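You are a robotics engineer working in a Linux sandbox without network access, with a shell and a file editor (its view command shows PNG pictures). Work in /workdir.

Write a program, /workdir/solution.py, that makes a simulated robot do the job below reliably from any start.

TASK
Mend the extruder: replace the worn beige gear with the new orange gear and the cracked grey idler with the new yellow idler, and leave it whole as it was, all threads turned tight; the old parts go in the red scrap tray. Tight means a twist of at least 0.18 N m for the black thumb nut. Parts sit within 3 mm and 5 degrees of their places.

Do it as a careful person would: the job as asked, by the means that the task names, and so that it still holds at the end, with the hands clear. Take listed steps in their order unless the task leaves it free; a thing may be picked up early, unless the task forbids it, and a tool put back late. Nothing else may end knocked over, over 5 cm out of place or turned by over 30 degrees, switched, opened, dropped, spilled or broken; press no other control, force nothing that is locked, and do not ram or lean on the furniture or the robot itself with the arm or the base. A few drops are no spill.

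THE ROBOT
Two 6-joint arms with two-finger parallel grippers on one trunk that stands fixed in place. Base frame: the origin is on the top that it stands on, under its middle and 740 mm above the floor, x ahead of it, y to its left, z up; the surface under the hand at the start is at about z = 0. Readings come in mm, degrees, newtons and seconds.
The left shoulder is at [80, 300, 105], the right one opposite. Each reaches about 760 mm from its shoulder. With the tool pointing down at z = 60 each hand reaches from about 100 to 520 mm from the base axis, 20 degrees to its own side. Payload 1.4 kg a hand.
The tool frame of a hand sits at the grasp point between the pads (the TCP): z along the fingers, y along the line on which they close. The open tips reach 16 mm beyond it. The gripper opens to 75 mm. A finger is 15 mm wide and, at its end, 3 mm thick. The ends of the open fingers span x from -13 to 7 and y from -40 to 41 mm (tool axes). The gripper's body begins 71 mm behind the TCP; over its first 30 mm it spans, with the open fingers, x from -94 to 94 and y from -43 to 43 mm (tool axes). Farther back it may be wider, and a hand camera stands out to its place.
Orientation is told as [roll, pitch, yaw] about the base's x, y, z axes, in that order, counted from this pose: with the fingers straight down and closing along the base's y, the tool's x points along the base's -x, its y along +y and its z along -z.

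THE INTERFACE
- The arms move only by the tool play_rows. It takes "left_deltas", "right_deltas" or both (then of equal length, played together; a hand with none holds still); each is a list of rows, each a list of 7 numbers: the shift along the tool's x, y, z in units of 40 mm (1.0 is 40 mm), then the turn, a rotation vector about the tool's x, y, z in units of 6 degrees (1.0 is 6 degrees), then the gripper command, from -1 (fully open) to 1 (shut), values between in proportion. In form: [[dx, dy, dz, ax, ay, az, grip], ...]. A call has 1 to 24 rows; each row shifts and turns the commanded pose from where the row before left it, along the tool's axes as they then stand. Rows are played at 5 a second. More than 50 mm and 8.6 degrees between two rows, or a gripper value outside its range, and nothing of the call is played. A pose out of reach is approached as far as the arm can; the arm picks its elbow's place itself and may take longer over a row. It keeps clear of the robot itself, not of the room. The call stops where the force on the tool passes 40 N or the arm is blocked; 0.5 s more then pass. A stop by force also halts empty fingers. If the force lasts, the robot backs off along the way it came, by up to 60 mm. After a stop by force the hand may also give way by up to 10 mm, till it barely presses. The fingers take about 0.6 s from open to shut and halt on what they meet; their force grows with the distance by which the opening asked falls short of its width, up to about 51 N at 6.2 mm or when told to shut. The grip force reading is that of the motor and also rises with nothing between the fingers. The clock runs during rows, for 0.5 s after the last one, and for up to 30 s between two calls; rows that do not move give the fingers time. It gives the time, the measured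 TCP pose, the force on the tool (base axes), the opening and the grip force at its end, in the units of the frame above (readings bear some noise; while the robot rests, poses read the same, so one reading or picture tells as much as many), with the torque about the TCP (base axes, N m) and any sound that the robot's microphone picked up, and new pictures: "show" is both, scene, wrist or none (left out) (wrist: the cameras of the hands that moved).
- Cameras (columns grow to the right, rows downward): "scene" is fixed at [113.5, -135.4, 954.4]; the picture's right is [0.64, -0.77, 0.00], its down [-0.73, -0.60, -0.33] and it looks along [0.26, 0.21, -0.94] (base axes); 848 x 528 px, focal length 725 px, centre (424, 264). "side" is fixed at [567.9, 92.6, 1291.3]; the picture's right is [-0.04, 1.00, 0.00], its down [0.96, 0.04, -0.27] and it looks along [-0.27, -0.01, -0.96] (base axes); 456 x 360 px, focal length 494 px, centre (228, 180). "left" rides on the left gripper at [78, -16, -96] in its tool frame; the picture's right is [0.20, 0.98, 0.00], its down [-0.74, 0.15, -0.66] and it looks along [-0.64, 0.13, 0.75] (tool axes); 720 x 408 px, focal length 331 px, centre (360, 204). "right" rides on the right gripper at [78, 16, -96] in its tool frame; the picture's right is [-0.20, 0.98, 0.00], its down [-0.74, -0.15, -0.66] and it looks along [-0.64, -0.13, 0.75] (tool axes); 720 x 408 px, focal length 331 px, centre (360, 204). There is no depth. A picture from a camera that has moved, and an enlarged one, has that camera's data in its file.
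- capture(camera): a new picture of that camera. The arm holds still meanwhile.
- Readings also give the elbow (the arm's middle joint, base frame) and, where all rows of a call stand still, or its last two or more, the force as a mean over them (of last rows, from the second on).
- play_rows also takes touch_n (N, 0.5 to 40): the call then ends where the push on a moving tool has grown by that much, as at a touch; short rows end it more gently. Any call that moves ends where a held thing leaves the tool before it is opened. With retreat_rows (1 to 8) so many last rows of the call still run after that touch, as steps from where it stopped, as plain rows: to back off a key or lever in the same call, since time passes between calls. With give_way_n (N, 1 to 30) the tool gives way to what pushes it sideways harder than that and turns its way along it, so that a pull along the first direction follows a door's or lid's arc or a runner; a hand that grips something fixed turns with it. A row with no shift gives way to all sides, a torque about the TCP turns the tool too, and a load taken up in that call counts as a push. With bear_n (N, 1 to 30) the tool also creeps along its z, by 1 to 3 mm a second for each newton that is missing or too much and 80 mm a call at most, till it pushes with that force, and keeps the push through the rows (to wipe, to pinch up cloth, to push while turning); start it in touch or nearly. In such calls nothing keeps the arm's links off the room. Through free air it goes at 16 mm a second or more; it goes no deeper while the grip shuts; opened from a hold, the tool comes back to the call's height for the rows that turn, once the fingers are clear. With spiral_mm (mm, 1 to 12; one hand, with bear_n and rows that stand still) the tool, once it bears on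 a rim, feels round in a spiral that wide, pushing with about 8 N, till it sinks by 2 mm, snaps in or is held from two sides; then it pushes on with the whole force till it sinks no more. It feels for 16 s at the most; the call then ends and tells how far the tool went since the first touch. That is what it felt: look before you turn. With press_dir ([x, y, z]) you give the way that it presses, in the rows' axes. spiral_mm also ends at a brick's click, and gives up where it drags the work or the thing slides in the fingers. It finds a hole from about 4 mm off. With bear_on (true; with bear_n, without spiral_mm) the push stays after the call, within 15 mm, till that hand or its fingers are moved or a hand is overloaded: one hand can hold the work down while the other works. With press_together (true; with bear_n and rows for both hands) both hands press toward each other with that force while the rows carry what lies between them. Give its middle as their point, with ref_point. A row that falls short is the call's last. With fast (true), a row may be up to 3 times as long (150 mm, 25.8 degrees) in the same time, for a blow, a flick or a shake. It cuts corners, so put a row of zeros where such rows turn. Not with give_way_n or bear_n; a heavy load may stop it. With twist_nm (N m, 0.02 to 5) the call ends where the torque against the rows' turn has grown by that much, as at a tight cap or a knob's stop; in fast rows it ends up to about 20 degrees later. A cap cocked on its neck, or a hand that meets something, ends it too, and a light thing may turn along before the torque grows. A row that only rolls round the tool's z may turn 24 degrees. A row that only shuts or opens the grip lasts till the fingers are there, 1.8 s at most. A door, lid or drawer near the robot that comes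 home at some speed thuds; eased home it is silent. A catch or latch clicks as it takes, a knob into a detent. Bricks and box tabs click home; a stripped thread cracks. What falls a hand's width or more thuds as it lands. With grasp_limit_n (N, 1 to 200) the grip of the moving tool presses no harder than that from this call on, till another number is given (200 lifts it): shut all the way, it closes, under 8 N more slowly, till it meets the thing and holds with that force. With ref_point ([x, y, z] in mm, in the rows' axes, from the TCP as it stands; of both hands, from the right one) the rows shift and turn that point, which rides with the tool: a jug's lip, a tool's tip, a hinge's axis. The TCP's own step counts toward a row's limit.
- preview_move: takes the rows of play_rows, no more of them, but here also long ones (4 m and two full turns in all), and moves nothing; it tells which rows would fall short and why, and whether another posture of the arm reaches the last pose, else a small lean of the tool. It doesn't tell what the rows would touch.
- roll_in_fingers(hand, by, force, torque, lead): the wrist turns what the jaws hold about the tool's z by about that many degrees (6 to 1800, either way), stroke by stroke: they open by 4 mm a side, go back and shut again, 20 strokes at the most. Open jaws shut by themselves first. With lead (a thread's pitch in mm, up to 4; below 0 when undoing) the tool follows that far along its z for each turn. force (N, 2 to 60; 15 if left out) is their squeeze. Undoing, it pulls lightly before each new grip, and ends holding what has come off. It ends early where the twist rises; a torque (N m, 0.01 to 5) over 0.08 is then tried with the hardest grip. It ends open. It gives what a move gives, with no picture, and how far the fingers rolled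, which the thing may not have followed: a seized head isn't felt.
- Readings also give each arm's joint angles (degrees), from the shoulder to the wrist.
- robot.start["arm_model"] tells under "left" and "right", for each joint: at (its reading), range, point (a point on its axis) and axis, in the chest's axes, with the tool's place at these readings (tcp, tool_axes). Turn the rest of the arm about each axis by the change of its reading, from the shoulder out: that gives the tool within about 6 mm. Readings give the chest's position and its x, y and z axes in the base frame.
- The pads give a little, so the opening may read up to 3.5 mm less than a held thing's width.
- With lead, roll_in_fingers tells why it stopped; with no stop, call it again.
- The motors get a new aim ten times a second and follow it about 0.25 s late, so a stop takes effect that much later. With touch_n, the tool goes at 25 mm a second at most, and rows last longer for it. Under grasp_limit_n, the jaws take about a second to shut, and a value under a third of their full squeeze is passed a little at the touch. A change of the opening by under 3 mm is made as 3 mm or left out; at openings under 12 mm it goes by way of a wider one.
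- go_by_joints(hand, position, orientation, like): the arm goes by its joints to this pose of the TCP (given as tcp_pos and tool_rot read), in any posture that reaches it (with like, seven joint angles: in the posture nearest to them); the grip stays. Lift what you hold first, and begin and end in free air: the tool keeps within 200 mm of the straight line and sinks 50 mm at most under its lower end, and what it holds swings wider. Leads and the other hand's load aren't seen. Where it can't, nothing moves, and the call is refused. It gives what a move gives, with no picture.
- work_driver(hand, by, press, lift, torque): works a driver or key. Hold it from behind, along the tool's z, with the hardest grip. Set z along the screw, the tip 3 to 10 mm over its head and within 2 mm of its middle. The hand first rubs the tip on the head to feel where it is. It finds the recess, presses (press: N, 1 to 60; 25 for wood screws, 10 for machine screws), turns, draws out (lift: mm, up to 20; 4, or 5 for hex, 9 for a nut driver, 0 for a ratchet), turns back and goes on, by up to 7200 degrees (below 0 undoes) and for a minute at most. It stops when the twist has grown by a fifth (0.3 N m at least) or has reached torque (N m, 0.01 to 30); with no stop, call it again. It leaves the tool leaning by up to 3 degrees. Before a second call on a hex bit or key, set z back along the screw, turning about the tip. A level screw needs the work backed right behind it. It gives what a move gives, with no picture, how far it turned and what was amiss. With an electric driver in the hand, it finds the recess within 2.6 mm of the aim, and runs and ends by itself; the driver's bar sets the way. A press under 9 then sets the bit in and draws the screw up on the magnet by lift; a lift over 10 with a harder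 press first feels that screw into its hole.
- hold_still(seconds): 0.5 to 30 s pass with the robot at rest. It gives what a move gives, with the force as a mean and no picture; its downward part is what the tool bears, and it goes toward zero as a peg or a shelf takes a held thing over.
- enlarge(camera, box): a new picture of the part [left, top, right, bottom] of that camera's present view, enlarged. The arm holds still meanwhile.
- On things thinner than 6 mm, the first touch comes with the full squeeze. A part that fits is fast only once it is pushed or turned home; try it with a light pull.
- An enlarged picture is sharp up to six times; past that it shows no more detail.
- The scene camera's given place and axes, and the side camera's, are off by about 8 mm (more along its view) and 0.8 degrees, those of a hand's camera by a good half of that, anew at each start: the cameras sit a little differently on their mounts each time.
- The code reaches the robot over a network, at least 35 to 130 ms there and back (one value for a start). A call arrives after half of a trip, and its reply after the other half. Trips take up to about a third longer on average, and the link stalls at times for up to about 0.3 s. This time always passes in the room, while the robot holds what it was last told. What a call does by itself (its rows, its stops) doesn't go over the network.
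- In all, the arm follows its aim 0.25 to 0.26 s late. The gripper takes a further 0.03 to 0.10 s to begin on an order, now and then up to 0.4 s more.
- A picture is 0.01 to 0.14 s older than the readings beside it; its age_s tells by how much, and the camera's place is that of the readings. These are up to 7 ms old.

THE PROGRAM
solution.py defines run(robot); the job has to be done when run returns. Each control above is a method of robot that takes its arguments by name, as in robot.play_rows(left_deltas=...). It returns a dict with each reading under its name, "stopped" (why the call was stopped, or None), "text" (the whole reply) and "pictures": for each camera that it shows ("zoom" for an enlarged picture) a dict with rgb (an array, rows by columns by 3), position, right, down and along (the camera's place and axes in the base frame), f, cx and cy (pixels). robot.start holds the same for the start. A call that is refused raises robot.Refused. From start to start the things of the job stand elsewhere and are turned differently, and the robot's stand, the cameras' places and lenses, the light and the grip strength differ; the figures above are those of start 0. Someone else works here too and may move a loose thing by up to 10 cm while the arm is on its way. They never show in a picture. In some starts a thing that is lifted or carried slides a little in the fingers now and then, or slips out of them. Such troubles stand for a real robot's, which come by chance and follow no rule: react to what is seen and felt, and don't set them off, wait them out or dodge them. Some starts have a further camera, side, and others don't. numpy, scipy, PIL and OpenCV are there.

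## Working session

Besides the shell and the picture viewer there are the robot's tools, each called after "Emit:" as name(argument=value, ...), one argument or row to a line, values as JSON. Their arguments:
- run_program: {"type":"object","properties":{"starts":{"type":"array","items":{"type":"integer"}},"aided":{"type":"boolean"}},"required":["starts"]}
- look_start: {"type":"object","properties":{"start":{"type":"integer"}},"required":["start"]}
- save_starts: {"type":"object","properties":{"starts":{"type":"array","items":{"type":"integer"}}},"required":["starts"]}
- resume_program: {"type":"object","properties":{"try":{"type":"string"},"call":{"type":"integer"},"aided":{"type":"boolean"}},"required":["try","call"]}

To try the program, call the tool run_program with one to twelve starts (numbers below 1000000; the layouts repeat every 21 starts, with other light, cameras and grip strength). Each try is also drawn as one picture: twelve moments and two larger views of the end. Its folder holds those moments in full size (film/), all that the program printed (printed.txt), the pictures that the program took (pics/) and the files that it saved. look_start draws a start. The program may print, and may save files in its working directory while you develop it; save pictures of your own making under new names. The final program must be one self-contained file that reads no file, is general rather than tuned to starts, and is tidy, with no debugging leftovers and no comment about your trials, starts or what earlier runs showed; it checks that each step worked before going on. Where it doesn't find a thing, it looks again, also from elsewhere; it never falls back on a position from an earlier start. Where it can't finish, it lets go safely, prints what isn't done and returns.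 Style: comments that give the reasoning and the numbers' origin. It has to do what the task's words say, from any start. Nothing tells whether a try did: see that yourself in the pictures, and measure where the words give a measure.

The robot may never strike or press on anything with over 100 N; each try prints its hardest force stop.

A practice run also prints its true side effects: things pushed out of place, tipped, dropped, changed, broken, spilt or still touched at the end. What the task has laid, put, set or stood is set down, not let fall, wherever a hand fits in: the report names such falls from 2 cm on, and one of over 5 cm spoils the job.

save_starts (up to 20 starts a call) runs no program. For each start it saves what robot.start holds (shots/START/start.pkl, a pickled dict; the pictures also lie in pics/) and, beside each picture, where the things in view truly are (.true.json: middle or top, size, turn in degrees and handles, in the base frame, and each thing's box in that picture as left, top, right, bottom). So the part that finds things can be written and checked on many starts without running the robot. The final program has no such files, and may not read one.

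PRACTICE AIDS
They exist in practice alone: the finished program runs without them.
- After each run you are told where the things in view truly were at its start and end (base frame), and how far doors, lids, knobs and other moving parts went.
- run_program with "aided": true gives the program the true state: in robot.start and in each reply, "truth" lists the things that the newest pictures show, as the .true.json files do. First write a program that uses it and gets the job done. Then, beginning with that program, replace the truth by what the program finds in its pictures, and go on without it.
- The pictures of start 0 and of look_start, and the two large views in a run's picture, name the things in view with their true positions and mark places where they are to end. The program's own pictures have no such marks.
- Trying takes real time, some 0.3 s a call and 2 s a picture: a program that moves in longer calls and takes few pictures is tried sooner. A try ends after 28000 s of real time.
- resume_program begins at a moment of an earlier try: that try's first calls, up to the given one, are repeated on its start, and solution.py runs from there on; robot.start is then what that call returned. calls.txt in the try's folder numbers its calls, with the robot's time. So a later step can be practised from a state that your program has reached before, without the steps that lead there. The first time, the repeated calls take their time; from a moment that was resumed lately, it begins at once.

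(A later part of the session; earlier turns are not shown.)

```bash
cd /workdir && sed -n "257,323p" runs/035_start34/log.txt | cut -c1-200 | grep -v "fit \|learn"; sed -n '115,119p;128,131p' runs/035_start34/calls.txt | cut -c1-400
```

```text
CHECKPOINT call 169 t 296.80 stack ['old gear', 'old idler', 'cover', 'thumb nut'] held None real 227.01
  play 2 [ 0.18 -0.03 -0.   -0.09 -0.81 -0.31] [-0.5, -0.8, 0.5] 0.07 15.80 None 
  play 4 [ 0.15 -0.41  0.92 -0.23 -0.24 -0.55] [-2.4, 3.4, -3.9] 0.05 16.10 None 
  resync [ 0.05 -0.36  0.88 -0.1  -0.29 -0.46] None 
  play 13 [-0.24  0.96 -0.7  -0.32 -0.59  1.19] [4.8, -3.8, 3.5] 0.08 16.10 None 
  play 1 [-0.21  0.91 -0.67 -0.33 -0.49  0.82] [4.5, -2.8, 3.2] 0.07 16.10 None 
  play 2 [-0.22  0.9  -0.66 -0.34 -0.48  0.61] [4.1, -3.2, 1.7] 0.03 44.00 None 
  play 10 [-0.52 -0.58 -0.6   0.53 -0.7  -0.62] [0.8, 0.2, 2.6] -0.07 44.00 None 
  miss [-0.14 -0.47  0.22 -0.03  0.06 -0.04]
LOOK 16 t 307.60 tcp [282.66 122.35 133.96]
  seated thumb nut [-0.04 -0.21  6.31  0.51 -0.64 -0.  ]
  resync [-0.52 -0.56 -0.62  0.54 -0.7  -0.51] None 
  play 15 [-0.47 -0.67 -0.77  0.53 -0.59 -0.63] [0.2, 0.3, 2.9] -0.05 44.00 None 
  at nut 6.31 [ 0.22  0.54 -1.19 -0.25  0.18  0.05]
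  play 2 [-0.33 -0.67 -0.63  0.36 -0.4  -0.48] [1.9, 1.6, 4.5] -0.09 24.60 None 
  play 16 [  11.91   10.43  -12.02   -1.85   -2.01 -118.99] [-2.9, -0.5, -0.1] -0.03 0.00 stopped in row 7 (left hand): the held thing left the tool; the commanded pose is now the measured one stopped
TROUBLE the arm was stopped (stopped in row 7 (left hand): the held thing left the tool; the commanded pose is now the measured one)
CHECKPOINT call 182 t 315.20 stack ['old gear', 'old idler', 'cover', 'thumb nut'] held None real 237.99
  play 2 [ 0.08 -0.16  0.09 -0.61  0.22  0.79] [-0.3, 0.6, -0.9] 0.06 16.10 None 
  play 4 [ 0.04 -0.46  0.99 -0.8   0.25  0.54] [-3.5, 3.0, -2.6] 0.04 16.10 None 
  resync [ 0.04 -0.55  1.08 -0.68  0.19  0.54] None 
  play 13 [-0.34  1.12 -0.95 -0.24 -0.56  0.81] [4.3, -4.2, 3.2] 0.03 16.10 None 
  play 1 [-0.34  0.79 -0.51 -0.37 -0.56  0.61] [4.2, -1.0, 2.1] 0.09 16.10 None 
  play 2 [-0.34  0.77 -0.49 -0.37 -0.56  0.51] [3.7, -1.0, 1.7] 0.05 44.00 None 
  play 10 [-0.45 -0.4  -1.01  0.85 -0.71 -0.59] [0.5, 0.9, 1.6] -0.05 44.00 None 
  miss [-0.38  0.36 -0.91  0.06 -0.01  0.03]
LOOK 17 t 326.20 tcp [282.89 121.52 135.09]
  seated thumb nut [-0.15  0.11  6.23  0.18 -0.83  0.  ]
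  resync [-0.45 -0.4  -1.01  0.85 -0.71 -0.59] None 
  play 15 [-0.29 -0.43 -0.49  0.36 -0.59 -0.62] [2.1, -0.3, 1.9] -0.07 44.00 None 
  at nut 6.23 [-0.51  0.14  1.65  0.04  0.12  0.21]
  play 2 [-0.25 -0.45 -0.46  0.14 -0.55 -0.3 ] [-0.1, 1.0, 2.0] -0.06 23.10 None 
  play 16 [ 0.13  0.51 -0.63  1.51  0.42 -1.69] [3.7, -1.7, 3.7] -0.09 23.10 None 
  play 5 [ 0.41  0.95  1.   -0.86  0.84 -0.34] [-1.2, -0.9, -3.5] -0.08 23.10 None 
  pull 6.84 96.07 99.95 [-1.2, -0.9, -3.5] 23.10
  play 5 [ 0.38  1.    1.13 -0.44  0.76 -0.35] [-1.3, -1.1, -4.4] -0.03 23.10 None 
  play 9 [ 0.29  0.79  0.92 -0.43  0.72 -0.46] [-2.8, -0.9, -3.3] 0.00 23.10 None 
  play 2 [ 0.31  0.59  0.99 -0.5   0.74 -0.45] [-2.0, -0.3, -3.1] -0.02 23.10 None 
  resync [ 0.3   0.6   0.98 -0.4   0.73 -0.46] None 
LOOK 18 t 343.00 tcp [281.31 123.66 155.54]
  in hand thumb nut 0.94 [-0.78  0.11 17.4 ] [ 0.1   0.55 -0.  ]
CHECKPOINT call 202 t 343.00 stack ['old gear', 'old idler', 'cover'] held thumb nut real 258.78
aside thumb nut 1.49 [170.  55.   0.] -0.54 tilt 0.00 tool 0.56 32463
  play 25 [-0.33 -0.61  0.77  0.29  0.2   0.77] [-1.9, 6.3, -4.3] 0.06 23.10 None 
  play 25 [-0.36 -0.51  0.67  0.4   0.15  0.34] [-0.9, 6.2, -4.6] 0.06 23.10 None 
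  play 1 [-0.36 -0.51  0.67  0.4   0.15  0.34] [-1.6, 4.8, -3.7] 0.07 23.10 None 
LOOK 19 t 352.80 tcp [169.88  61.09 155.05]
  play 2 [-0.36 -0.51  0.67  0.4   0.15  0.34] [-2.1, 6.0, -3.3] 0.04 23.10 None 
  play 8 [-0.29 -0.46 -0.95  0.92 -0.45  0.07] [0.6, 0.3, 1.9] 0.02 23.10 None 
  play 15 [-0.34 -1.33 -1.26  1.57 -0.56 -0.57] [2.1, -0.8, 6.7] -0.06 23.10 None 
  set down 5.70 3.73
  play 2 [-0.28 -1.02 -0.73  0.68 -0.47 -0.53] [1.9, -0.5, 4.6] -0.04 23.10 None 
  play 2 [-0.35 -0.95 -0.85  0.29  1.2  -0.74] [2.1, -0.1, 5.3] 0.01 38.90 None 
  play 8 [-0.32  0.95  1.07 -0.62  0.63 -0.65] [1.7, 0.8, -3.1] -0.07 39.20 None 
CHECKPOINT call 213 t 363.90 stack ['old gear', 'old idler', 'cover'] held None real 278.93
  play 10 [-0.31  0.5   0.98 -0.63  0.61 -0.65] [0.4, 1.0, -3.4] -0.05 39.20 None 
115 217.4 s play_rows
116 218.5 s play_rows
117 220.8 s play_rows
118 221.9 s play_rows
119 223.3 s play_rows
128 236.2 s play_rows
129 237.4 s play_rows
130 239.8 s play_rows
131 240.9 s play_rows
```

View /workdir/runs/035_start34/film.png

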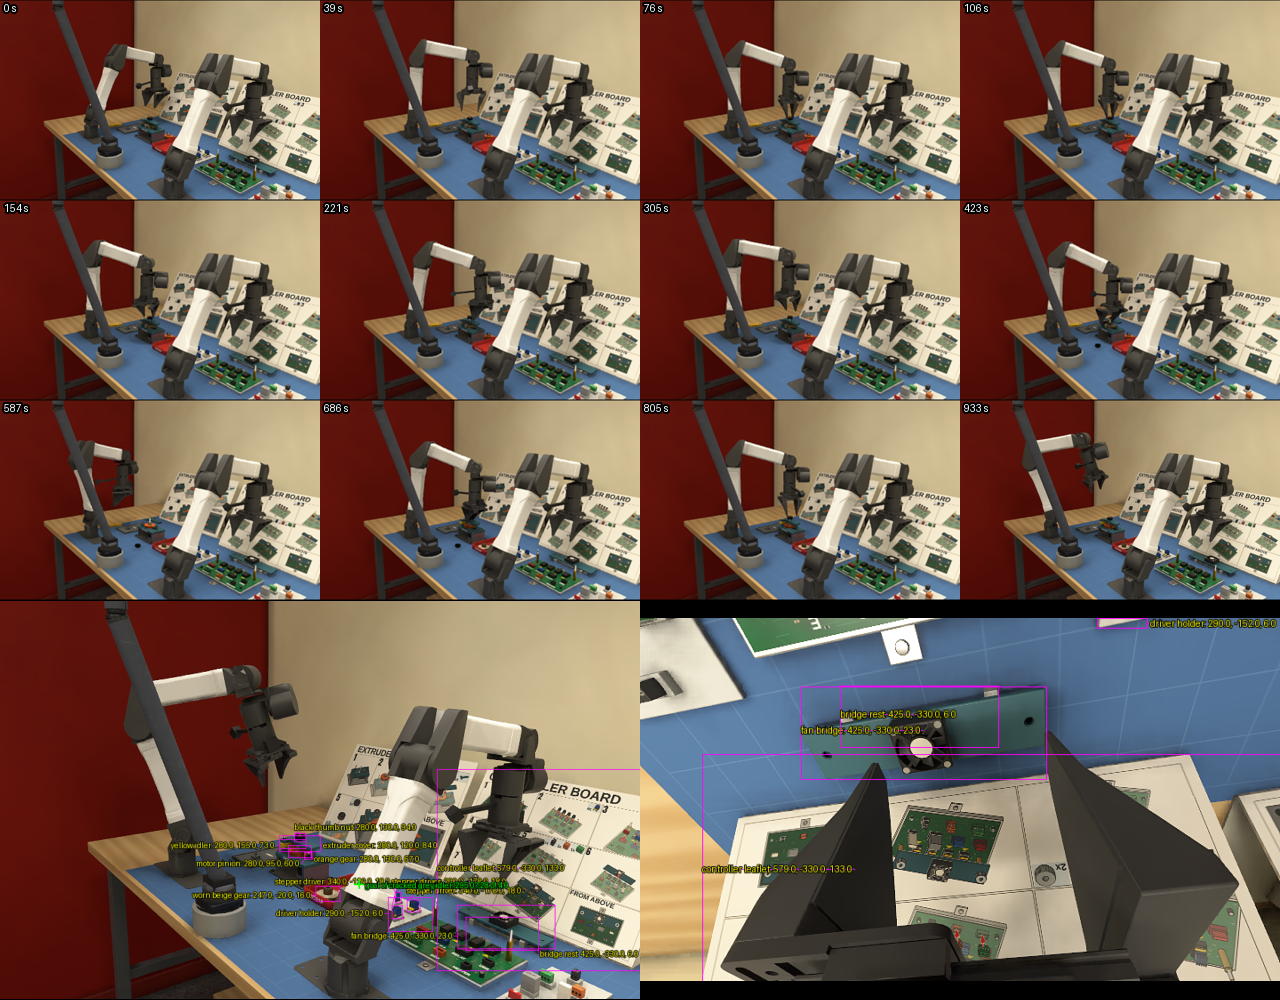

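```bash
cd /workdir && cat src/bench.py
```

```text
from arm import *  # DEV


# ------------------------------------------------------------------------------------------------
# What is where on the bench, as the hand's camera finds it
# ------------------------------------------------------------------------------------------------

def grasp(y, tips, yaw, x=0.0):
    """The tool in a part's axes, pointing down, with the fingertips (16 mm past the TCP) at that height."""
    return pose((x, y, tips + 16)) @ spin(yaw) @ pose(R=DOWN)


class Part:
    """seat: its place in the extruder. entry: how far over the seat it meets the stud or the pins.
    grasps: (tool pose, width held, cost). A round part may lie and be held at any yaw."""

    def __init__(self, name, solids, colour, seat=(0, 0, 0), entry=0, grasps=(), is_round=False):
        self.name, self.solids, self.colour, self.shape = name, solids, colour, Shape((solids, (0, 0, 0)))
        self.seat, self.entry, self.grasps, self.is_round = pose(seat), entry, grasps, is_round
        self.radius = np.linalg.norm((self.shape.points - self.shape.middle)[:, :2], axis=1).max()
        # The tilts at which it can lie, each with the range from which it topples there. What isn't round is
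        # the same either way up.
        self.rests = {0: (0, 30), 90: (75, 105)}
        self.stands = 0        # how high over its seat it stands when it has been put on
        self.toothed = None    # a finer shape, for enlarged pictures
        self.pose = None       # where it was last seen lying loose
        self.tumbled = False   # it may not be upright
        self.not_at = []       # where it was looked for in vain
        self.astray = False    # it is on the extruder, but has to come off again


def gear(name, colour):
    grasps = [(grasp(0, 12.5, -90), 20, 0), (grasp(0, 2.3, -90), 53, 8)]   # by the hub, by the rim
    part = Part(name, gear_solids(colour), colour, (0, 0, 55), 46, grasps, True)
    part.toothed = Shape((toothed_solids(colour), (0, 0, 0)))
    part.rests = {0: (0, 68), 142: (110, 150), 180: (170, 180)}   # at 142 it lies on its hub and its rim
    return part


def idler(name, colour):
    # By its ends the fingers stay clear of the gear's hub, and a push goes evenly onto both pins.
    grasps = [(grasp(0, 3, -90), 66, 0), (grasp(0, 3, 90), 66, 1)]
    grasps += [(grasp(0, 3, yaw, x), 16, 4) for yaw, x in ((0, 17), (180, -17))]
    return Part(name, idler_solids(colour), colour, (0, 30, 67), 25, grasps)


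class Look:
    """Views from one place, with the camera's pose and the hand as it stands in them."""

    def __init__(self, view, q, opening):
        self.views, self.q, self.hand = [view], q.copy(), hand_shape(opening)


class Bench:
    CELL, CORNER, CELLS = 5.0, np.array([-100.0, -350.0]), (180, 240)   # the map of the table
    PIVOT = np.array([0.0, 0.0, 75.0])   # the extruder's pose matters most round its shaft

    def __init__(self, robot, arm):
        self.robot, self.arm = robot, arm
        picture = robot.start['pictures']['left']
        axes = Rotation.from_matrix(np.array([picture[k] for k in ('right', 'down', 'along')]).T)
        self.mount = inv(tool_reading(robot.start)) @ pose(picture['position'], axes.as_matrix())
        self.mat = 110 * MAT_COLOUR
        self.nut = Part('thumb nut', NUT, BLACK, (0, 0, 88), 13, [(grasp(0, 3, -90), 25.4, 0)], True)
        self.nut.stands, self.nut.rests = THREAD, {0: (0, 60), 90: (80, 105), 180: (150, 180)}
        self.cover = Part('cover', COVER, TEAL, (0, 0, 80), 21,
                          [(grasp(9, 1.5, -90), 28, 0), (grasp(-12, 1.5, 90), 28, 2),
                           (grasp(30, 1.5, 0, 24), 20, 12), (grasp(30, 1.5, 180, -24), 20, 12)])
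        self.old_gear, self.new_gear = gear('old gear', BEIGE), gear('new gear', ORANGE)
        self.old_idler, self.new_idler = idler('old idler', GREY), idler('new idler', YELLOW)
        self.tray = Part('scrap tray', TRAY, RED)
        self.parts = [self.nut, self.cover, self.old_gear, self.new_gear, self.old_idler, self.new_idler]
        self.old = [self.old_idler, self.old_gear]
        self.whole = [self.new_gear, self.new_idler, self.cover, self.nut]
        self.stack = [self.old_gear, self.old_idler, self.cover, self.nut]   # what sits on the extruder
        self.held, self.in_hand = None, None
        self.fallen = []   # a part that has slipped out of the fingers, once for each try at it that is left
        self.extruder, self.doubt = None, None
        self.cells = np.dstack([*np.indices(self.CELLS) * self.CELL + self.CORNER[:, None, None], np.zeros(self.CELLS)])
        self.votes, self.paper = np.zeros(self.CELLS), np.zeros(self.CELLS, bool)   # for bare mat; under a leaflet
        self.room = self.leaflets = self.off_mat = None

    # --- taking pictures

    def look(self, close_on=None):
        """A picture, and an enlarged one round the given points of the room."""
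        view = View(self.robot.capture(camera='left')['pictures']['left'], self.mat)
        self.mat = view.mat
        look = Look(view, self.arm.q, self.arm.opening)
        if close_on is not None:
            uv = view.project(apply(inv(self.camera(look)), close_on))
            size = view.size * np.clip((1.25 * np.ptp(uv, axis=0) / view.size).max(), 0.33, 0.6)
            corner = np.clip((uv.min(0) + uv.max(0) - size) / 2, 0, view.size - size)
            box = [int(v) for v in (*corner, *(corner + size))]
            look.views.append(View(self.robot.enlarge(camera='left', box=box)['pictures']['zoom'], self.mat))
        keep(self, look)  # DEV
        return look

    def camera(self, look):
        return self.arm.tool_at(look.q) @ self.mount

    def assembly(self, but=None):
        return Shape((FRAME, (0, 0, 0)), *[(part.solids, part.seat[:3, 3]) for part in self.stack if part is not but])

    def others(self, look, but):
        """What may stand before or behind the thing `but`, in the camera's axes."""
        scene = [(look.hand, inv(self.mount))]
        if self.held and self.held is not but:
            scene.append((self.held.shape, inv(self.mount) @ self.in_hand))
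        if but is not None and self.extruder is not None:
            scene.append((self.assembly(but), inv(self.camera(look)) @ self.extruder))
        return scene

    def fit(self, look, part, guess, spread):
        """Fits a part, or with None the extruder. Poses are in the room's axes."""
        shape, camera = part.shape if part else self.assembly(), self.camera(look)
        others = self.others(look, part)
        sights = [(view, shape, others) for view in look.views]
        if part and part.toothed and len(sights) > 1:
            sights[1] = (look.views[1], part.toothed, others)
            fits = [Fit(sights, inv(camera) @ guess @ spin(phase * TOOTH / 4), [*spread[:5], TOOTH / 6])
                    for phase in (0, -1, 1, 2)]
            fit = max(fits, key=lambda f: f.quality)
        else:
            fit = Fit(sights, inv(camera) @ guess, spread, None if part else self.PIVOT)
        fit.match, fit.area = colour_match(look.views[0], shape, fit.pose, part.colour if part else TEAL, others)
        shown(look, part, shape, fit, others)  # DEV
        fit.pose = camera @ fit.pose
        return fit

    # --- calibration

    def calibrate_camera(self):
        """The camera sits up to 9 mm off its told place; the open fingers show where it is."""
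        look = self.look()
        fit = Fit([(look.views[0], look.hand, [])], inv(self.mount), [5, 4, 5, 0.25, 0.25, 0.25], self.mount[:3, 3])
        say('mount', nudge_between(inv(self.mount), fit.pose, self.mount[:3, 3]), fit.quality)  # DEV
        if fit.quality > 0.6:
            self.mount = inv(fit.pose)
        return fit.quality > 0.6

    def learn(self, look, fit):
        """The extruder is screwed down level, so each sight of it tells of the joints' errors (Kalman filter)."""
        seen = inv(self.camera(look)) @ fit.pose
        if self.extruder is None:
            self.extruder = levelled(fit.pose)
            self.extruder[2, 3] = 0
            self.doubt = np.diag(np.array([1, 2, 2, 2, 2, 2, 0.7, 0.7, 40, 40, 2, 0.2, 0.2, 15]) ** 2)

        def expected(x):
            camera = self.arm.tool_at(look.q, self.arm.error + x[:8]) @ self.mount
            return nudge_between(seen, inv(camera) @ nudged(self.extruder, x[8:]), self.PIVOT)

        x = np.zeros(14)
        for _ in range(2):
            miss = expected(x)
            J = np.array([expected(x + 0.01 * e) - miss for e in np.eye(14)]).T * 100
            # Besides the picture's noise there is about 0.25 degrees of play in each joint.
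            noise = np.linalg.inv(fit.information + 1e-3 * np.eye(6)) + 0.25 ** 2 * J[:, :6] @ J[:, :6].T
            noise += np.diag([0.7, 0.7, 0.7, 0.3, 0.3, 0.3]) ** 2
            gain = self.doubt @ J.T @ np.linalg.inv(J @ self.doubt @ J.T + noise)
            x = gain @ (J @ x - miss)
        say('  learn', expected(np.zeros(14)), '->', self.arm.error + x[:8], self.extruder[:3, 3])  # DEV
        self.arm.error += x[:8]
        self.extruder = nudged(self.extruder, x[8:])
        self.doubt = (np.eye(14) - gain @ J) @ self.doubt
        return self.camera(look) @ seen

    def see_extruder(self, look, spread=(3, 3, 3, 0.8, 0.8, 0.8)):
        """The extruder's pose as it shows from here, which is what counts for a move from here."""
        for widen in (1, 3):
            fit = self.fit(look, None, self.extruder, widen * np.array(spread))
            if fit.quality > 0.4 and fit.samples > 80:
                return self.learn(look, fit)
        return None

    def see_seated(self, look, part, extruder):
        """A part's pose on the stud or the pins, which leave it free to stay high; None if it isn't there."""
        fits = [self.fit(look, part, extruder @ raised(part.seat, height), [0.5, 0.5, 2, 1, 1, 0.01 if part.is_round else 1])
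                for height in (0, 4, 8)]
        fit = max(fits, key=lambda f: f.quality)
        return fit.pose if fit.quality > 0.45 and (fit.match > 0.5 or part.colour in (GREY, BEIGE)) else None

    def is_bare(self, look, points):
        """Is all that shows of the table under these points, and 4 mm round them, bare mat?"""
        view, p = look.views[0], np.concatenate([points * [1, 1, 0] + 4 * way for way in (X, Y, -X, -Y)])
        p = apply(inv(self.camera(look)), p)
        p = p[view.holds(view.project(p))]
        p = p[np.isinf(first_hit(self.others(look, None), p / p[:, 2:], 4.0)[0])]
        return (view.colour_at(view.project(p)) != MAT).sum() <= 0.02 * len(p)

    # --- finding things

    def guesses(self, look, part, patches, blob):
        """Poses in which a part (None: the extruder) would make that blob, the likeliest first."""
        view, camera, shape = look.views[0], self.camera(look), part.shape if part else self.assembly()
        corners, tumbled = np.array([blob.min(0), blob.max(0)]), part and part.tumbled

        def at_height(uv, height):
            ray = camera[:3, :3] @ view.rays(uv)
            return camera[:3, 3] + ray * (height - camera[2, 3]) / min(ray[2], -0.05)

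        # What has fallen may lie any way up, and on the extruder's deck or on its parts as well.
        tilts = [0 * X]
        if tumbled:
            axes = (X,) if part.is_round else (X, -X, Y, -Y)
            tilts += [tilt * axis for tilt in sorted({30, 60, 90, *part.rests} - {0}) for axis in axes]
        floors = [4] + [floor for floor in (55, 80) if tumbled
                        and np.linalg.norm((at_height(blob.mean(0), floor) - self.extruder[:3, 3])[:2]) < 90]
        ranked = []
        for floor, tilt, yaw in product(floors, tilts, range(0, 360, 15)):
            if yaw and part and part.is_round and not tilt.any():
                continue
            T = spin(yaw) @ pose(R=rotvec(tilt)) @ pose(-shape.middle)
            height = floor - apply(T, shape.points)[:, 2].min()
            shift = patches.overlap(shape, inv(camera) @ pose(at_height(blob.mean(0), height)) @ T, corners)[1]
            T = pose(at_height(blob.mean(0) + shift, height)) @ T
            ranked.append((patches.overlap(shape, inv(camera) @ T, corners)[0], T))
        return [(T, corners) for cover, T in sorted(ranked, key=lambda r: -r[0])[:16 if tumbled else 4] if cover > 0.3]

    def likelihood(self, look, part, T, near):
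        """A weight for a match. What has fallen could pass for many a corner of something else, so it counts most
        where it shows whole, lies as it can on a flat top, and covers what was bare mat."""
        weight = 1.0 if near else 0.8 ** sum(np.linalg.norm((T[:3, 3] - spot)[:2]) < 25 for spot in part.not_at)
        if part.tumbled:
            view, points = look.views[0], apply(T, part.shape.points)
            weight *= view.holds(view.project(apply(inv(self.camera(look)), points))).mean() ** 2
            leans = min(abs(tilt_of(T) - rest) for rest in part.rests) > 20 or np.ptp(points[:, 2]) > 58
            weight *= (0.75 if leans else 1) * (0.85 + 0.15 * (self.from_map(self.room, points) > 0).mean())
        return weight

    def detect(self, look, part, near=False):
        """The best match for a part (None: the extruder) in the picture, or only near where it was: (score, fit)."""
        view, camera = look.views[0], self.camera(look)
        shape, colour = (part.shape, part.colour) if part else (self.assembly(), TEAL)
        loose = [(other.shape, inv(camera) @ other.pose) for other in self.parts if other is not part and other.pose is not None]
        patches, size = Patches(view, colour, self.others(look, part) + loose), np.prod(np.ptp(shape.points, axis=0)[:2])
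        guesses = [(part.pose, np.zeros((0, 2)))] if near else []
        for blob in patches.blobs():
            ray = camera[:3, :3] @ view.rays(blob.mean(0))
            depth = (shape.middle[2] - camera[2, 3]) / min(ray[2], -0.05)
            middle = camera[:3, 3] + depth * ray
            if (0.15 < len(blob) * (depth / view.f) ** 2 / size < 3 and np.linalg.norm(middle - self.arm.chain.base) < 620
                    and (not near or np.linalg.norm((middle - part.pose[:3, 3])[:2]) < 200)
                    and (not part or self.from_map(self.off_mat, middle) < 120)):   # floor and walls may have any colour
                guesses += self.guesses(look, part, patches, blob)
        found = []
        for T, corners in guesses:
            fit = self.fit(look, part, T, [7, 7, 10, 12, 12, 8] if part else [7, 7, 10, 3, 3, 8])
            seen = inv(camera) @ fit.pose
            in_view = min(1, fit.area * (apply(seen, shape.middle)[2] / view.f) ** 2 / (0.3 * size))
            score = fit.quality * patches.overlap(shape, seen, corners)[0] * in_view
            found.append((score * self.likelihood(look, part, fit.pose, near) if part else score, fit))
        return max(found, key=lambda f: f[0], default=(0, None))

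    # --- the map

    def draw_map(self, looks):
        """From a survey: how far each spot is from anything but bare mat, from the leaflets, and outside the mat."""
        votes = np.zeros(self.CELLS)
        for look in looks:
            view, p = look.views[0], apply(inv(self.camera(look)), self.cells)
            shows = view.holds(view.project(p)) & (p[..., 2] > 50)
            shows[shows] = np.isinf(first_hit(self.others(look, None), p[shows] / p[shows][:, 2:], 3.0)[0])
            colour = np.where(shows, view.colour_at(view.project(p)), -1)
            votes += np.where(colour == MAT, 1.5, np.where(shows, -1, 0))
            # Paper is a pale patch that, with its drawings filled in, is larger than any pale thing that lies flat.
            pale, bare = np.isin(colour, (WHITE, BEIGE)).astype(np.uint8), np.isin(colour, (MAT, WOOD, RED))
            pale = cv2.morphologyEx(pale, cv2.MORPH_CLOSE, np.ones((25, 25))) * ~bare
            pale = cv2.morphologyEx(cv2.morphologyEx(pale, cv2.MORPH_CLOSE, np.ones((3, 3))), cv2.MORPH_OPEN, np.ones((7, 7)))
            count, labels, stats, _ = cv2.connectedComponentsWithStats(pale)
            self.paper |= np.isin(labels, [k for k in range(1, count) if stats[k, 4] * self.CELL ** 2 > 35000])

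        def distance(mask):
            return cv2.distanceTransform(mask.astype(np.uint8), cv2.DIST_L2, 5) * self.CELL

        self.votes = np.where(votes == 0, self.votes, votes)
        bare = cv2.medianBlur((self.votes > 0).astype(np.uint8), 3)
        self.room = distance(bare)
        self.off_mat = distance(cv2.fillConvexPoly(0 * bare, cv2.convexHull(cv2.findNonZero(bare)), 1) == 0)
        self.leaflets = distance(~self.paper) - distance(self.paper)

    def from_map(self, table, points):
        cells = np.clip(np.round((points[..., :2] - self.CORNER) / self.CELL).astype(int), 0, np.array(self.CELLS) - 1)
        return table[cells[..., 0], cells[..., 1]]
```

```bash
cd /workdir && cat src/geo.py src/shapes.py src/see.py
```

```text
import re
from contextlib import suppress
from functools import lru_cache
from itertools import product

import cv2
import numpy as np
from scipy.spatial.transform import Rotation

# ------------------------------------------------------------------------------------------------
# Poses: 4 x 4 matrices, in mm and degrees throughout
# ------------------------------------------------------------------------------------------------

X, Y, Z = np.eye(3)
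DOWN = np.diag([-1.0, 1.0, -1.0])   # the tool's axes at roll = pitch = yaw = 0


def rotvec(v):
    return cv2.Rodrigues(np.radians(np.asarray(v, float)))[0]


def turn_of(T):
    return Rotation.from_matrix(T[:3, :3]).as_rotvec(degrees=True)


def pose(p=(0, 0, 0), R=np.eye(3)):
    T = np.eye(4)
    T[:3, :3], T[:3, 3] = R, p
    return T


def spin(yaw):
    return pose(R=rotvec(yaw * Z))


def inv(T):
    return pose(-T[:3, :3].T @ T[:3, 3], T[:3, :3].T)


def apply(T, p):
    return np.asarray(p, float) @ T[:3, :3].T + T[:3, 3]


def unit(v):
    return v / np.maximum(np.linalg.norm(v, axis=-1, keepdims=True), 1e-9)


def nudged(T, x, pivot=np.zeros(3)):
    """T shifted by x[:3] and turned by x[3:] about the pivot, all in T's own axes."""
    return T @ pose(pivot + x[:3], rotvec(x[3:])) @ pose(-pivot)


def nudge_between(A, B, pivot=np.zeros(3)):
    D = inv(A) @ B
    return np.r_[apply(D, pivot) - pivot, turn_of(D)]


def raised(T, height):
    return pose(height * Z) @ T


def wrapped(angle):
    return (angle + 180) % 360 - 180


def tilt_of(T):
    return np.degrees(np.arccos(np.clip(T[2, 2], -1, 1)))


def yaw_of(T):
    return np.degrees(np.arctan2(T[1, 0] - T[0, 1], T[0, 0] + T[1, 1]))


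def levelled(T, within=180):
    return pose(T[:3, 3]) @ spin(yaw_of(T)) if tilt_of(T) < within else T
from geo import *  # DEV


# ------------------------------------------------------------------------------------------------
# Shapes: things are built of convex solids, which tell what they hide and where their edges are
# ------------------------------------------------------------------------------------------------

METAL, MAT, WOOD, TEAL, ORANGE, YELLOW, RED, BEIGE, BLACK, GREY, WHITE = range(11)


class Solid:
    """Bounding planes, and edge samples as (point, direction, one face's normal, the other's)."""

    def __init__(self, colour, normals, offsets, edges, bevel=0.0, weight=1.0, barrel=None):
        self.colour, self.bevel, self.weight, self.barrel = colour, bevel, weight, barrel
        self.normals, self.offsets = np.array(normals, float), np.array(offsets, float)
        self.edges = np.concatenate(edges)


def line(p, q, face, other, step, trim):
    length = max(np.linalg.norm(q - p) - 2 * trim, 0.0)
    n = int(round(length / step))
    along = (np.arange(n)[:, None] + 0.5) / max(n, 1) - 0.5
    rest = [np.tile(v, (n, 1)) for v in (unit(q - p), face, other)]
    return np.stack([(p + q) / 2 + along * length * unit(q - p)] + rest, axis=1)


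def prism(colour, low, high, bevel=0.0, weight=1.0, step=2.5, ends=True, sides=True):
    """The solid between two level outlines with the same number of corners."""
    low, high = np.array(low, float), np.array(high, float)
    middle, n = (low.mean(0) + high.mean(0)) / 2, len(low)
    walls = unit(np.cross(np.roll(low, -1, 0) - low, high - low))
    walls *= np.sign((walls * (low - middle)).sum(1))[:, None]
    edges = [np.zeros((0, 4, 3))]
    for k in range(n):
        if sides:
            edges.append(line(low[k], high[k], walls[k - 1], walls[k], step, bevel))
        if ends:
            edges.append(line(low[k], low[(k + 1) % n], walls[k], -Z, step, bevel))
            edges.append(line(high[k], high[(k + 1) % n], walls[k], Z, step, bevel))
    offsets = np.r_[(walls * low).sum(1), high[0, 2], -low[0, 2]]
    return Solid(colour, np.r_[walls, [Z, -Z]], offsets, edges, bevel, weight)


def oblong(x, y, z):
    return [(x[0], y[0], z), (x[1], y[0], z), (x[1], y[1], z), (x[0], y[1], z)]


def box(colour, x, y, z, bevel=0.0, weight=1.0, step=2.5):
    return prism(colour, oblong(x, y, z[0]), oblong(x, y, z[1]), bevel, weight, step)


def ring(x, y, r, z, n, face):
    a = (np.arange(n) + 0.5) * 2 * np.pi / n
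    out = np.c_[np.cos(a), np.sin(a), 0 * a]
    return np.stack([[x, y, z] + r * out, np.cross(Z, out), np.tile(face * Z, (n, 1)), out], axis=1)


def cylinder(colour, x, y, r, z, bevel=0.0, weight=1.0):
    n, out = int(np.clip(4 * r, 14, 60)), ring(0, 0, 1, 0, 16, 1)[:, 0]
    return Solid(colour, np.r_[out, [Z, -Z]], np.r_[out[:, :2] @ [x, y] + r, z[1], -z[0]],
                 [ring(x, y, r, z[1], n, 1), ring(x, y, r, z[0], n, -1)], bevel, weight,
                 (x, y, r, z[0] + bevel, z[1] - bevel))


def hole(x, y, r, z, weight=1.0):
    """The rims of a hole through a part that is z high. Its two planes enclose nothing, so it hides nothing."""
    rims = np.r_[ring(x, y, r, z, 16, 1), ring(x, y, r, 0, 16, -1)]
    rims[:, 3] = 0.02 * rims[:, 3] - rims[:, 2]
    return Solid(METAL, [Z, -Z], [-9, -9], [rims], weight=weight)


class Shape:
    """Solids gathered into arrays. Each piece is (solids, where their origin lies)."""

    def __init__(self, *pieces):
        placed = [(s, np.array(at, float)) for solids, at in pieces for s in solids]
        self.colour, self.bevel, self.weight = (
            np.array([getattr(s, name) for s, _ in placed]) for name in ('colour', 'bevel', 'weight'))
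        self.normals = np.concatenate([s.normals for s, _ in placed])
        self.offsets = np.concatenate([s.offsets + s.normals @ at for s, at in placed])
        self.starts = np.cumsum([0] + [len(s.offsets) for s, _ in placed[:-1]])
        self.edges = np.concatenate([s.edges + np.outer([1, 0, 0, 0], at) for s, at in placed])
        self.owner = np.concatenate([np.full(len(s.edges), k) for k, (s, _) in enumerate(placed)])
        self.barrels = [(k, s.barrel + np.r_[at[:2], 0, at[2], at[2]])
                        for k, (s, at) in enumerate(placed) if s.barrel]
        self.points = self.edges[:, 0]
        self.middle = (self.points.min(0) + self.points.max(0)) / 2

    def depths(self, T, rays, grow=0.0):
        """For each ray from the camera and each solid, the depth at which it enters (or inf)."""
        rate = (rays @ T[:3, :3] @ self.normals.T + 1e-9).astype(np.float32)
        t = (self.offsets + grow - self.normals @ inv(T)[:3, 3]).astype(np.float32) / rate
        enter = np.maximum.reduceat(np.where(rate < 0, t, 0), self.starts, axis=1)
        leave = np.minimum.reduceat(np.where(rate > 0, t, np.inf), self.starts, axis=1)
        return np.where(enter < leave, enter, np.inf)

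    def distance(self, points):
        """How far points lie outside the shape, at the least; negative inside."""
        beyond = points @ self.normals.T - self.offsets
        return np.maximum.reduceat(beyond, self.starts, axis=1).min(axis=1)

    def outline(self, eye):
        """The edges that face the eye: points, outward directions, is it a silhouette, solid."""
        p, along, a, b = self.edges.transpose(1, 0, 2)
        bevel = self.bevel[self.owner, None]
        p = p - bevel * (a + b)
        ray = unit(p - eye)
        sees_a, sees_b = (ray * a).sum(1) < 0, (ray * b).sum(1) < 0
        out = unit(np.cross(along, ray))
        out *= np.where((out * (a + b)).sum(1) < 0, -1, 1)[:, None]
        rim = sees_a != sees_b
        p = p + bevel * np.where(rim[:, None], out, unit(a + b))
        rows = [np.c_[p, out, rim, self.owner][sees_a | sees_b]]
        for k, (x, y, r, z0, z1) in self.barrels:
            to, z = eye[:2] - [x, y], np.arange(z0 + 1.5, z1 - 1, 2.0)
            half = np.arccos(min(1.0, r / np.hypot(*to)))
            for angle in np.arctan2(to[1], to[0]) + np.array([half, -half]):
                out = np.tile([np.cos(angle), np.sin(angle), 0], (len(z), 1))
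                rows.append(np.c_[out[:, :2] * r + [x, y], z, out, z * 0 + 1, z * 0 + k])
        rows = np.concatenate(rows)
        rows = rows[self.weight[rows[:, 7].astype(int)] > 0]
        return rows[:, :3], rows[:, 3:6], rows[:, 6] > 0, rows[:, 7].astype(int)
from shapes import *  # DEV


# ------------------------------------------------------------------------------------------------
# Seeing: colours in a picture, and fitting a shape's edges to it
# ------------------------------------------------------------------------------------------------

MAT_COLOUR = np.array([0.74, 1.0, 1.32])   # the blue mat under neutral light; it sets the white balance


def hue_saturation(rgb):
    hsv = cv2.cvtColor(np.ascontiguousarray(rgb, np.float32), cv2.COLOR_RGB2HSV)
    return hsv[..., 0], hsv[..., 1], hsv[..., 2]


def colours_of(rgb, white):
    """A colour class for each pixel of a picture that is scaled so that the mat's green is 1."""
    h, s, v = hue_saturation(rgb)
    r, g, b = rgb.transpose(2, 0, 1)
    rules = [(ORANGE, (h > 11) & (h < 34) & (r > 1.45 * g) & (s > 0.52) & (v > 0.45)),
             (YELLOW, (h > 33) & (h < 75) & (g > 1.9 * b) & (v > 0.45)),
             (RED, ((h <= 11) | (h > 340)) & (s > 0.35) & (v > 0.55)),
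             (MAT, (h > 201) & (h < 228) & (s > np.where(v > 0.7, 0.28, 0.36)) & (v > 0.4)),
             (TEAL, (h > 145) & (h < 200) & (s > 0.13) & (v > 0.3)),
             (BLACK, v < 0.6),
             (WOOD, (h > 25) & (h < 60) & (s > 0.38)),
             (BEIGE, (h > 20) & (h < 65) & (s > 0.17)),
             (WHITE, v > white)]
    return np.select([mask for _, mask in rules], [c for c, _ in rules], GREY).astype(np.uint8)


def shows_as(classes, colour):
    """Plain colours fall in several classes, with the light and with what their gloss mirrors."""
    plain = {BLACK: (BLACK, GREY), GREY: (BLACK, GREY, BEIGE, WOOD, WHITE), BEIGE: (GREY, BEIGE, WOOD, WHITE)}
    return np.isin(classes, plain.get(colour, colour))


class View:
    """A picture of the hand's camera. `mat` is the mat's colour as last seen, in case none shows."""

    def __init__(self, picture, mat):
        self.rgb = np.asarray(picture['rgb']).astype(np.float32)
        self.f, self.centre = float(picture['f']), np.array([picture['cx'], picture['cy']]) - 0.5
        self.size = np.array(self.rgb.shape[1::-1])
        smooth = cv2.GaussianBlur(self.rgb, (0, 0), 0.8)
        h, s, v = hue_saturation(smooth)
        blue = (h > 198) & (h < 235) & (s > 0.33) & (v > 50)
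        self.mat = np.median(smooth[blue], axis=0) if blue.mean() > 0.06 else mat
        self.colours = colours_of(smooth * MAT_COLOUR / self.mat, min(1.5, 235 / self.mat[1]))

    def project(self, p):
        return self.centre + self.f * p[..., :2] / np.maximum(p[..., 2:], 1.0)

    def rays(self, uv):
        uv = np.asarray(uv, float)
        return np.concatenate([(uv - self.centre) / self.f, np.ones(uv.shape[:-1] + (1,))], axis=-1)

    def holds(self, uv, margin=0):
        return ((uv >= margin) & (uv <= self.size - 1 - margin)).all(axis=-1)

    def colour_at(self, uv):
        u, v = np.moveaxis(np.clip(np.round(uv), 0, self.size - 1).astype(int), -1, 0)
        return self.colours[v, u]


def first_hit(scene, rays, grow=0.0):
    """Depth and colour of what each ray meets first in the scene: [(shape, pose in the camera)]."""
    depth, colour = np.full(len(rays), np.inf), np.full(len(rays), -1)
    for shape, T in scene:
        d = shape.depths(T, rays, grow)
        nearer = d.min(1) < depth
        depth[nearer], colour[nearer] = d.min(1)[nearer], shape.colour[d.argmin(1)][nearer]
    return depth, colour


def visible_edges(view, shape, T, others):
    """The shape's edge samples that the view shows, with their pixels, normals and backgrounds."""
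    p, out, rim, owner = shape.outline(inv(T)[:3, 3])
    seen = apply(T, p)
    keep = view.holds(view.project(seen), 4) & (seen[:, 2] > 20)
    p, out, rim, owner, seen = (a[keep] for a in (p, out, rim, owner, seen))
    own = shape.depths(T, seen / seen[:, 2:], -0.3)
    own[np.arange(len(p)), owner] = np.inf
    # Other things count as 1 mm larger, so that their edges are not taken for this one's.
    keep = np.minimum(own.min(1), first_hit(others, seen / seen[:, 2:], 1.0)[0] + 3) > seen[:, 2] - 0.5
    p, out, rim, owner, seen = (a[keep] for a in (p, out, rim, owner, seen))
    uv = view.project(seen)
    normal = unit(view.project(seen + 0.1 * out @ T[:3, :3].T) - uv)
    behind = first_hit([(shape, T)] + list(others), view.rays(uv + 3 * normal))[1]
    return p, uv, normal, rim, owner, behind


def edge_candidates(view, uv, normal, colour, contrasts, reach):
    """The four likeliest edges along each normal: their offsets in pixels and scores up to 1."""
    s = np.arange(-reach - 3, reach + 4)
    across = uv[:, None] + s[:, None] * normal[:, None]
    along = normal[:, None, ::-1] * [-1, 1]
    profile = sum(cv2.remap(view.rgb, (across + k * along).astype(np.float32), None, cv2.INTER_LINEAR,
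                            borderMode=cv2.BORDER_REPLICATE) for k in (-2, -1, 0, 1, 2)) / 5
    slope = np.linalg.norm(profile[:, 3:-1] - profile[:, 1:-3], axis=2)
    before, here, after = slope[:, :-2], slope[:, 1:-1], slope[:, 2:]
    offset = s[3:-3] + np.clip(0.5 * (before - after) / np.minimum(before - 2 * here + after, -1e-6), -0.5, 0.5)
    # Strength by ratios, so that exposure doesn't matter; a change of tint counts more than one of shade.
    log = np.log(profile + 10)
    change = log[:, 5:-1] - log[:, 1:-5]
    shade = change.mean(2)
    strength = np.sqrt(0.5 * shade ** 2 + 3 * ((change - shade[..., None]) ** 2).sum(2))
    score = np.clip((strength - 0.03) / 0.17, 0, 1) * ((here >= before) & (here > after))
    # A coloured solid must show its colour inside the edge, and lose it outside if the background differs.
    shown, colour_2d = view.colour_at(across), colour[:, None]
    own = (shown == colour_2d) * 0.5
    akin = own + ((shown == ORANGE) & (colour_2d == YELLOW)) * 0.5   # the idler's side mirrors the gear
    inside, outside = akin[:, :-6] + akin[:, 1:-5], own[:, 5:-1] + own[:, 6:]
    vivid = np.isin(colour, (TEAL, ORANGE, YELLOW, RED))
    score[vivid] *= 0.1 + 0.9 * inside[vivid]
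    score[vivid & contrasts] *= 1 - 0.9 * outside[vivid & contrasts]
    dark = (colour == BLACK) & contrasts
    score[dark] *= np.where(shade[dark] > 0, 1, 0.2)
    best = np.argsort(-score * np.exp(-0.5 * (offset / reach) ** 2), axis=1)[:, :4]
    return np.take_along_axis(offset, best, 1), np.take_along_axis(score, best, 1)


class Fit:
    """The pose of a shape that best explains the edges in some views from one place of the camera.

    sights: [(view, shape, other things that may hide it)]; guess: its pose in the camera's axes;
    spread: the guess's standard deviations along and about the shape's axes, turning about pivot.
    Gives pose, quality (the share of its outline that the views bear out), the number of outline
    samples in view, and information (the inverse covariance, by the views alone).
    """

    def __init__(self, sights, guess, spread, pivot=None):
        self.guess, self.spread = guess, np.array(spread, float)
        self.pivot = sights[0][1].middle if pivot is None else pivot
        self.pose, self.quality, self.samples, self.information = guess, 0.0, 0, np.zeros((6, 6))
        view, shape, _ = sights[0]
        doubt = self.spread[:2].max() + np.radians(self.spread[3:].max()) * 15
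        reach = int(np.clip(2.5 * doubt * view.f / max(apply(guess, shape.middle)[2], 50), 6, 45))
        if self.improve(sights[:1], reach, 32):
            for reach, tries in ((8, 8), (4, 1), (3, 1)):
                self.improve(sights, reach, tries)

    def measure(self, view, shape, others, reach):
        p, uv, normal, rim, owner, behind = visible_edges(view, shape, self.pose, others)
        if not len(p):
            return np.zeros((0, 6)), np.zeros((0, 4)), np.zeros((0, 4)), np.zeros(0)
        colour = shape.colour[owner]
        contrasts = rim & (behind != colour)
        offset, score = edge_candidates(view, uv, normal, colour, contrasts, reach)
        seen = apply(self.pose, p)
        pull = np.c_[normal, -(normal * seen[:, :2]).sum(1) / seen[:, 2]] * view.f / seen[:, 2:]
        pull = pull @ self.pose[:3, :3]
        weight = shape.weight[owner] * np.where(contrasts, 1, np.where(rim, 0.5, 0.25))
        return np.c_[pull, np.radians(np.cross(p - self.pivot, pull))], offset, score, weight

    def improve(self, sights, reach, tries):
        """Anneals several starting poses toward the edges within reach, and keeps the best."""
        J, offset, score, weight = (np.concatenate(a) for a in zip(*(self.measure(*s, reach) for s in sights)))
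        if len(J) < 12:
            return False
        prior, home = np.diag(self.spread ** -2), nudge_between(self.pose, self.guess, self.pivot)
        scatter = np.linalg.inv(prior + J.T @ J / len(J) * (4 / reach) ** 2)
        x = np.random.default_rng(0).multivariate_normal(np.zeros(6), 2 * scatter, tries)
        x[0] = 0
        squares = (J[:, :, None] * J[:, None]).reshape(-1, 36)
        for sigma in np.geomspace(reach / 3, max(0.8, reach / 16), 8):
            near = score * np.exp(-0.5 * ((offset - (x @ J.T)[..., None]) / sigma) ** 2)
            total = near.sum(2)
            # Neighbouring samples share their errors, so each counts as twice as noisy as it looks.
            w = weight * total / (total + 0.15) / (2 * sigma) ** 2
            information = (w @ squares).reshape(-1, 6, 6)
            pulled = (w * (near * offset).sum(2) / (total + 1e-9)) @ J + prior @ home
            x = np.linalg.solve(information + prior, pulled[..., None])[..., 0]
        merit = 0.3 * np.log1p(total / 0.3) @ weight - 0.5 * (((x - home) / self.spread) ** 2).sum(1)
        best = merit.argmax()
        close = np.abs(offset - (J @ x[best])[:, None]) < 1.5
        self.quality = (score * close).max(1) @ weight / weight.sum()
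        self.pose, self.samples = nudged(self.pose, x[best], self.pivot), len(J)
        self.information = information[best]
        return True


def colour_match(view, shape, T, colour, others):
    """Share of the shape's visible area of this colour that has it in the view, and that area in px."""
    uv = view.project(apply(T, shape.points))
    low, high = np.maximum(uv.min(0), 0), np.minimum(uv.max(0), view.size - 1)
    if (high - low).min() < 4:
        return 0.0, 0.0
    grid = np.stack(np.meshgrid(*np.linspace(low, high, 28).T), -1).reshape(-1, 2)
    depth, expected = first_hit([(shape, T)], view.rays(grid), -0.5)
    grid = grid[(expected == colour) & (depth < first_hit(others, view.rays(grid), 0.5)[0])]
    if len(grid) < 8:
        return 0.0, 0.0
    return shows_as(view.colour_at(grid), colour).mean(), len(grid) * np.prod(high - low) / 27 ** 2


class Patches:
    """Where a view shows a colour that the known things in it don't account for."""

    def __init__(self, view, colour, known):
        self.view, self.colour = view, colour
        coarse = np.dstack(np.meshgrid(*[np.arange(2, size, 4) for size in view.size]))
        depth, theirs = first_hit(known, view.rays(coarse.reshape(-1, 2)), 2.5)
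        self.depth, self.unclear = (
            cv2.resize(np.float32(a).reshape(coarse.shape[:2]), tuple(view.size), interpolation=cv2.INTER_NEAREST)
            for a in (depth, shows_as(theirs, colour) | (theirs == METAL) | (depth < 140) & (theirs == BLACK)))
        self.mask = (shows_as(view.colours, colour) & (self.unclear == 0)).astype(np.uint8)

    def blobs(self):
        mask = cv2.morphologyEx(self.mask, cv2.MORPH_OPEN, np.ones((3, 3)))
        count, labels = cv2.connectedComponents(cv2.dilate(mask, np.ones((7, 7))))
        blobs = [np.argwhere((labels == k) & (mask > 0))[:, ::-1] for k in range(1, count)]
        return [blob for blob in blobs if len(blob) > 60]

    def overlap(self, shape, T, corners):
        """How well a pose (in the camera) covers what lies within the corners, and the pixels from its middle to that."""
        view = self.view
        uv = np.r_[np.clip(view.project(apply(T, shape.points[::3])), 0, view.size - 1), corners]
        grid = np.stack(np.meshgrid(*np.linspace(uv.min(0), uv.max(0), 24).T), -1).reshape(-1, 2)
        (u, v), (depth, colour) = grid.T.astype(int), first_hit([(shape, T)], view.rays(grid))
        tells = (self.unclear[v, u] == 0) & ((depth < self.depth[v, u] + 8) | np.isinf(depth)) & (colour != METAL)
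        expected, found = tells & (colour == self.colour), tells & (self.mask[v, u] > 0)
        if not expected.any() or not found.any():
            return 0.0, np.zeros(2)
        return (expected & found).sum() / (expected | found).sum(), grid[found].mean(0) - grid[expected].mean(0)
```

```bash
cd /workdir && cat off.py sub.py && grep -h -B3 "scrapped" runs/035_start20/log.txt | cut -c1-150
```

```text
import sys,pickle,os
sys.path.insert(0,'/workdir'); os.chdir('/tmp')
import solution as S, numpy as np
from solution import *
def load(ck):
    S.RESUME='/workdir/runs/'+ck
    class R:
        start=pickle.load(open(os.path.dirname(S.RESUME)+'/start.pkl','rb')); Refused=KeyError
    return S.restore(Job(R()))
def draw_map(b,name='/workdir/v/map.png'):
    im=np.zeros(b.CELLS+(3,),np.uint8); im[...,0]=np.clip(b.room*3,0,255); im[...,2]=(b.leaflets<0)*255; im[...,1]=(b.room>0)*60
    im=cv2.resize(im[::-1,::-1],None,fx=4,fy=4,interpolation=cv2.INTER_NEAREST)
    px=lambda p:(int((b.CELLS[1]-1-(p[1]-b.CORNER[1])/b.CELL)*4),int((b.CELLS[0]-1-(p[0]-b.CORNER[0])/b.CELL)*4))
    for sh,T in [(p.shape,p.pose) for p in b.parts+[b.tray] if p.pose is not None]+[(b.assembly(),b.extruder)]:
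        for p in apply(T,sh.points): cv2.circle(im,px(p),0,(255,255,255))
    for p in ((0,0),(60,300)): cv2.circle(im,px(p),5,(0,255,0))
    cv2.imwrite(name,im)
import glob
def cks(run): return sorted((f.split('runs/')[1] for f in glob.glob(f'/workdir/runs/{run}/ck*')),key=lambda s:int(s.split('ck')[-1][:-4]))
def look_of(run,n):
    d=pickle.load(open(f'/workdir/runs/{run}/look{n:03d}.pkl','rb'))
    V=[View(dict(rgb=rgb,f=f,cx=c[0]+.5,cy=c[1]+.5),mat) for rgb,f,c,mat in d['views']]
    l=Look(V[0],d['q'],d['opening']); l.views=V; return l
QUIET[0]=True
Arm.nearness_to_body=lambda s,T:0
def sub(f,a,b,n=1):
    f='/workdir/src/'+f+'.py'
    s=open(f).read(); assert s.count(a)>=1,(f,a)
    if n==1: assert s.count(a)==1,(f,a,s.count(a))
    open(f,'w').write(s.replace(a,b))
def cut(f,a,b,new):
    s=open('/workdir/src/'+f+'.py').read(); i=s.index(a); k=s.index(b,i) if b else len(s)
    open('/workdir/src/'+f+'.py','w').write(s[:i]+new+s[k:])
  play 8 [-0.36 -0.24  1.25 -0.97 -0.35 -0.39] [-3.4, 6.8, -1.8] -0.10 75.00 None 
LOOK 20 t 325.40 tcp [307.06 -17.28  46.66]
  fit 20 old idler q 0.82 n 412 match 0.99 area 5781 [-0.59  0.71 -4.99 -0.27  0.27  0.15]
  scrapped 0.82 [23.89  6.55 10.96]
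--
  play 8 [-0.35 -0.21  1.24 -0.79 -0.49 -0.39] [-2.1, 5.1, -2.4] -0.06 34.80 None 
LOOK 24 t 371.70 tcp [242.87 -37.04  52.12]
  fit 24 old gear q 0.74 n 484 match 0.79 area 6209 [-1.34  1.61 -2.47 -0.54  0.92 -0.06]
  scrapped 0.74 [-40.87  -9.24  17.48]
```

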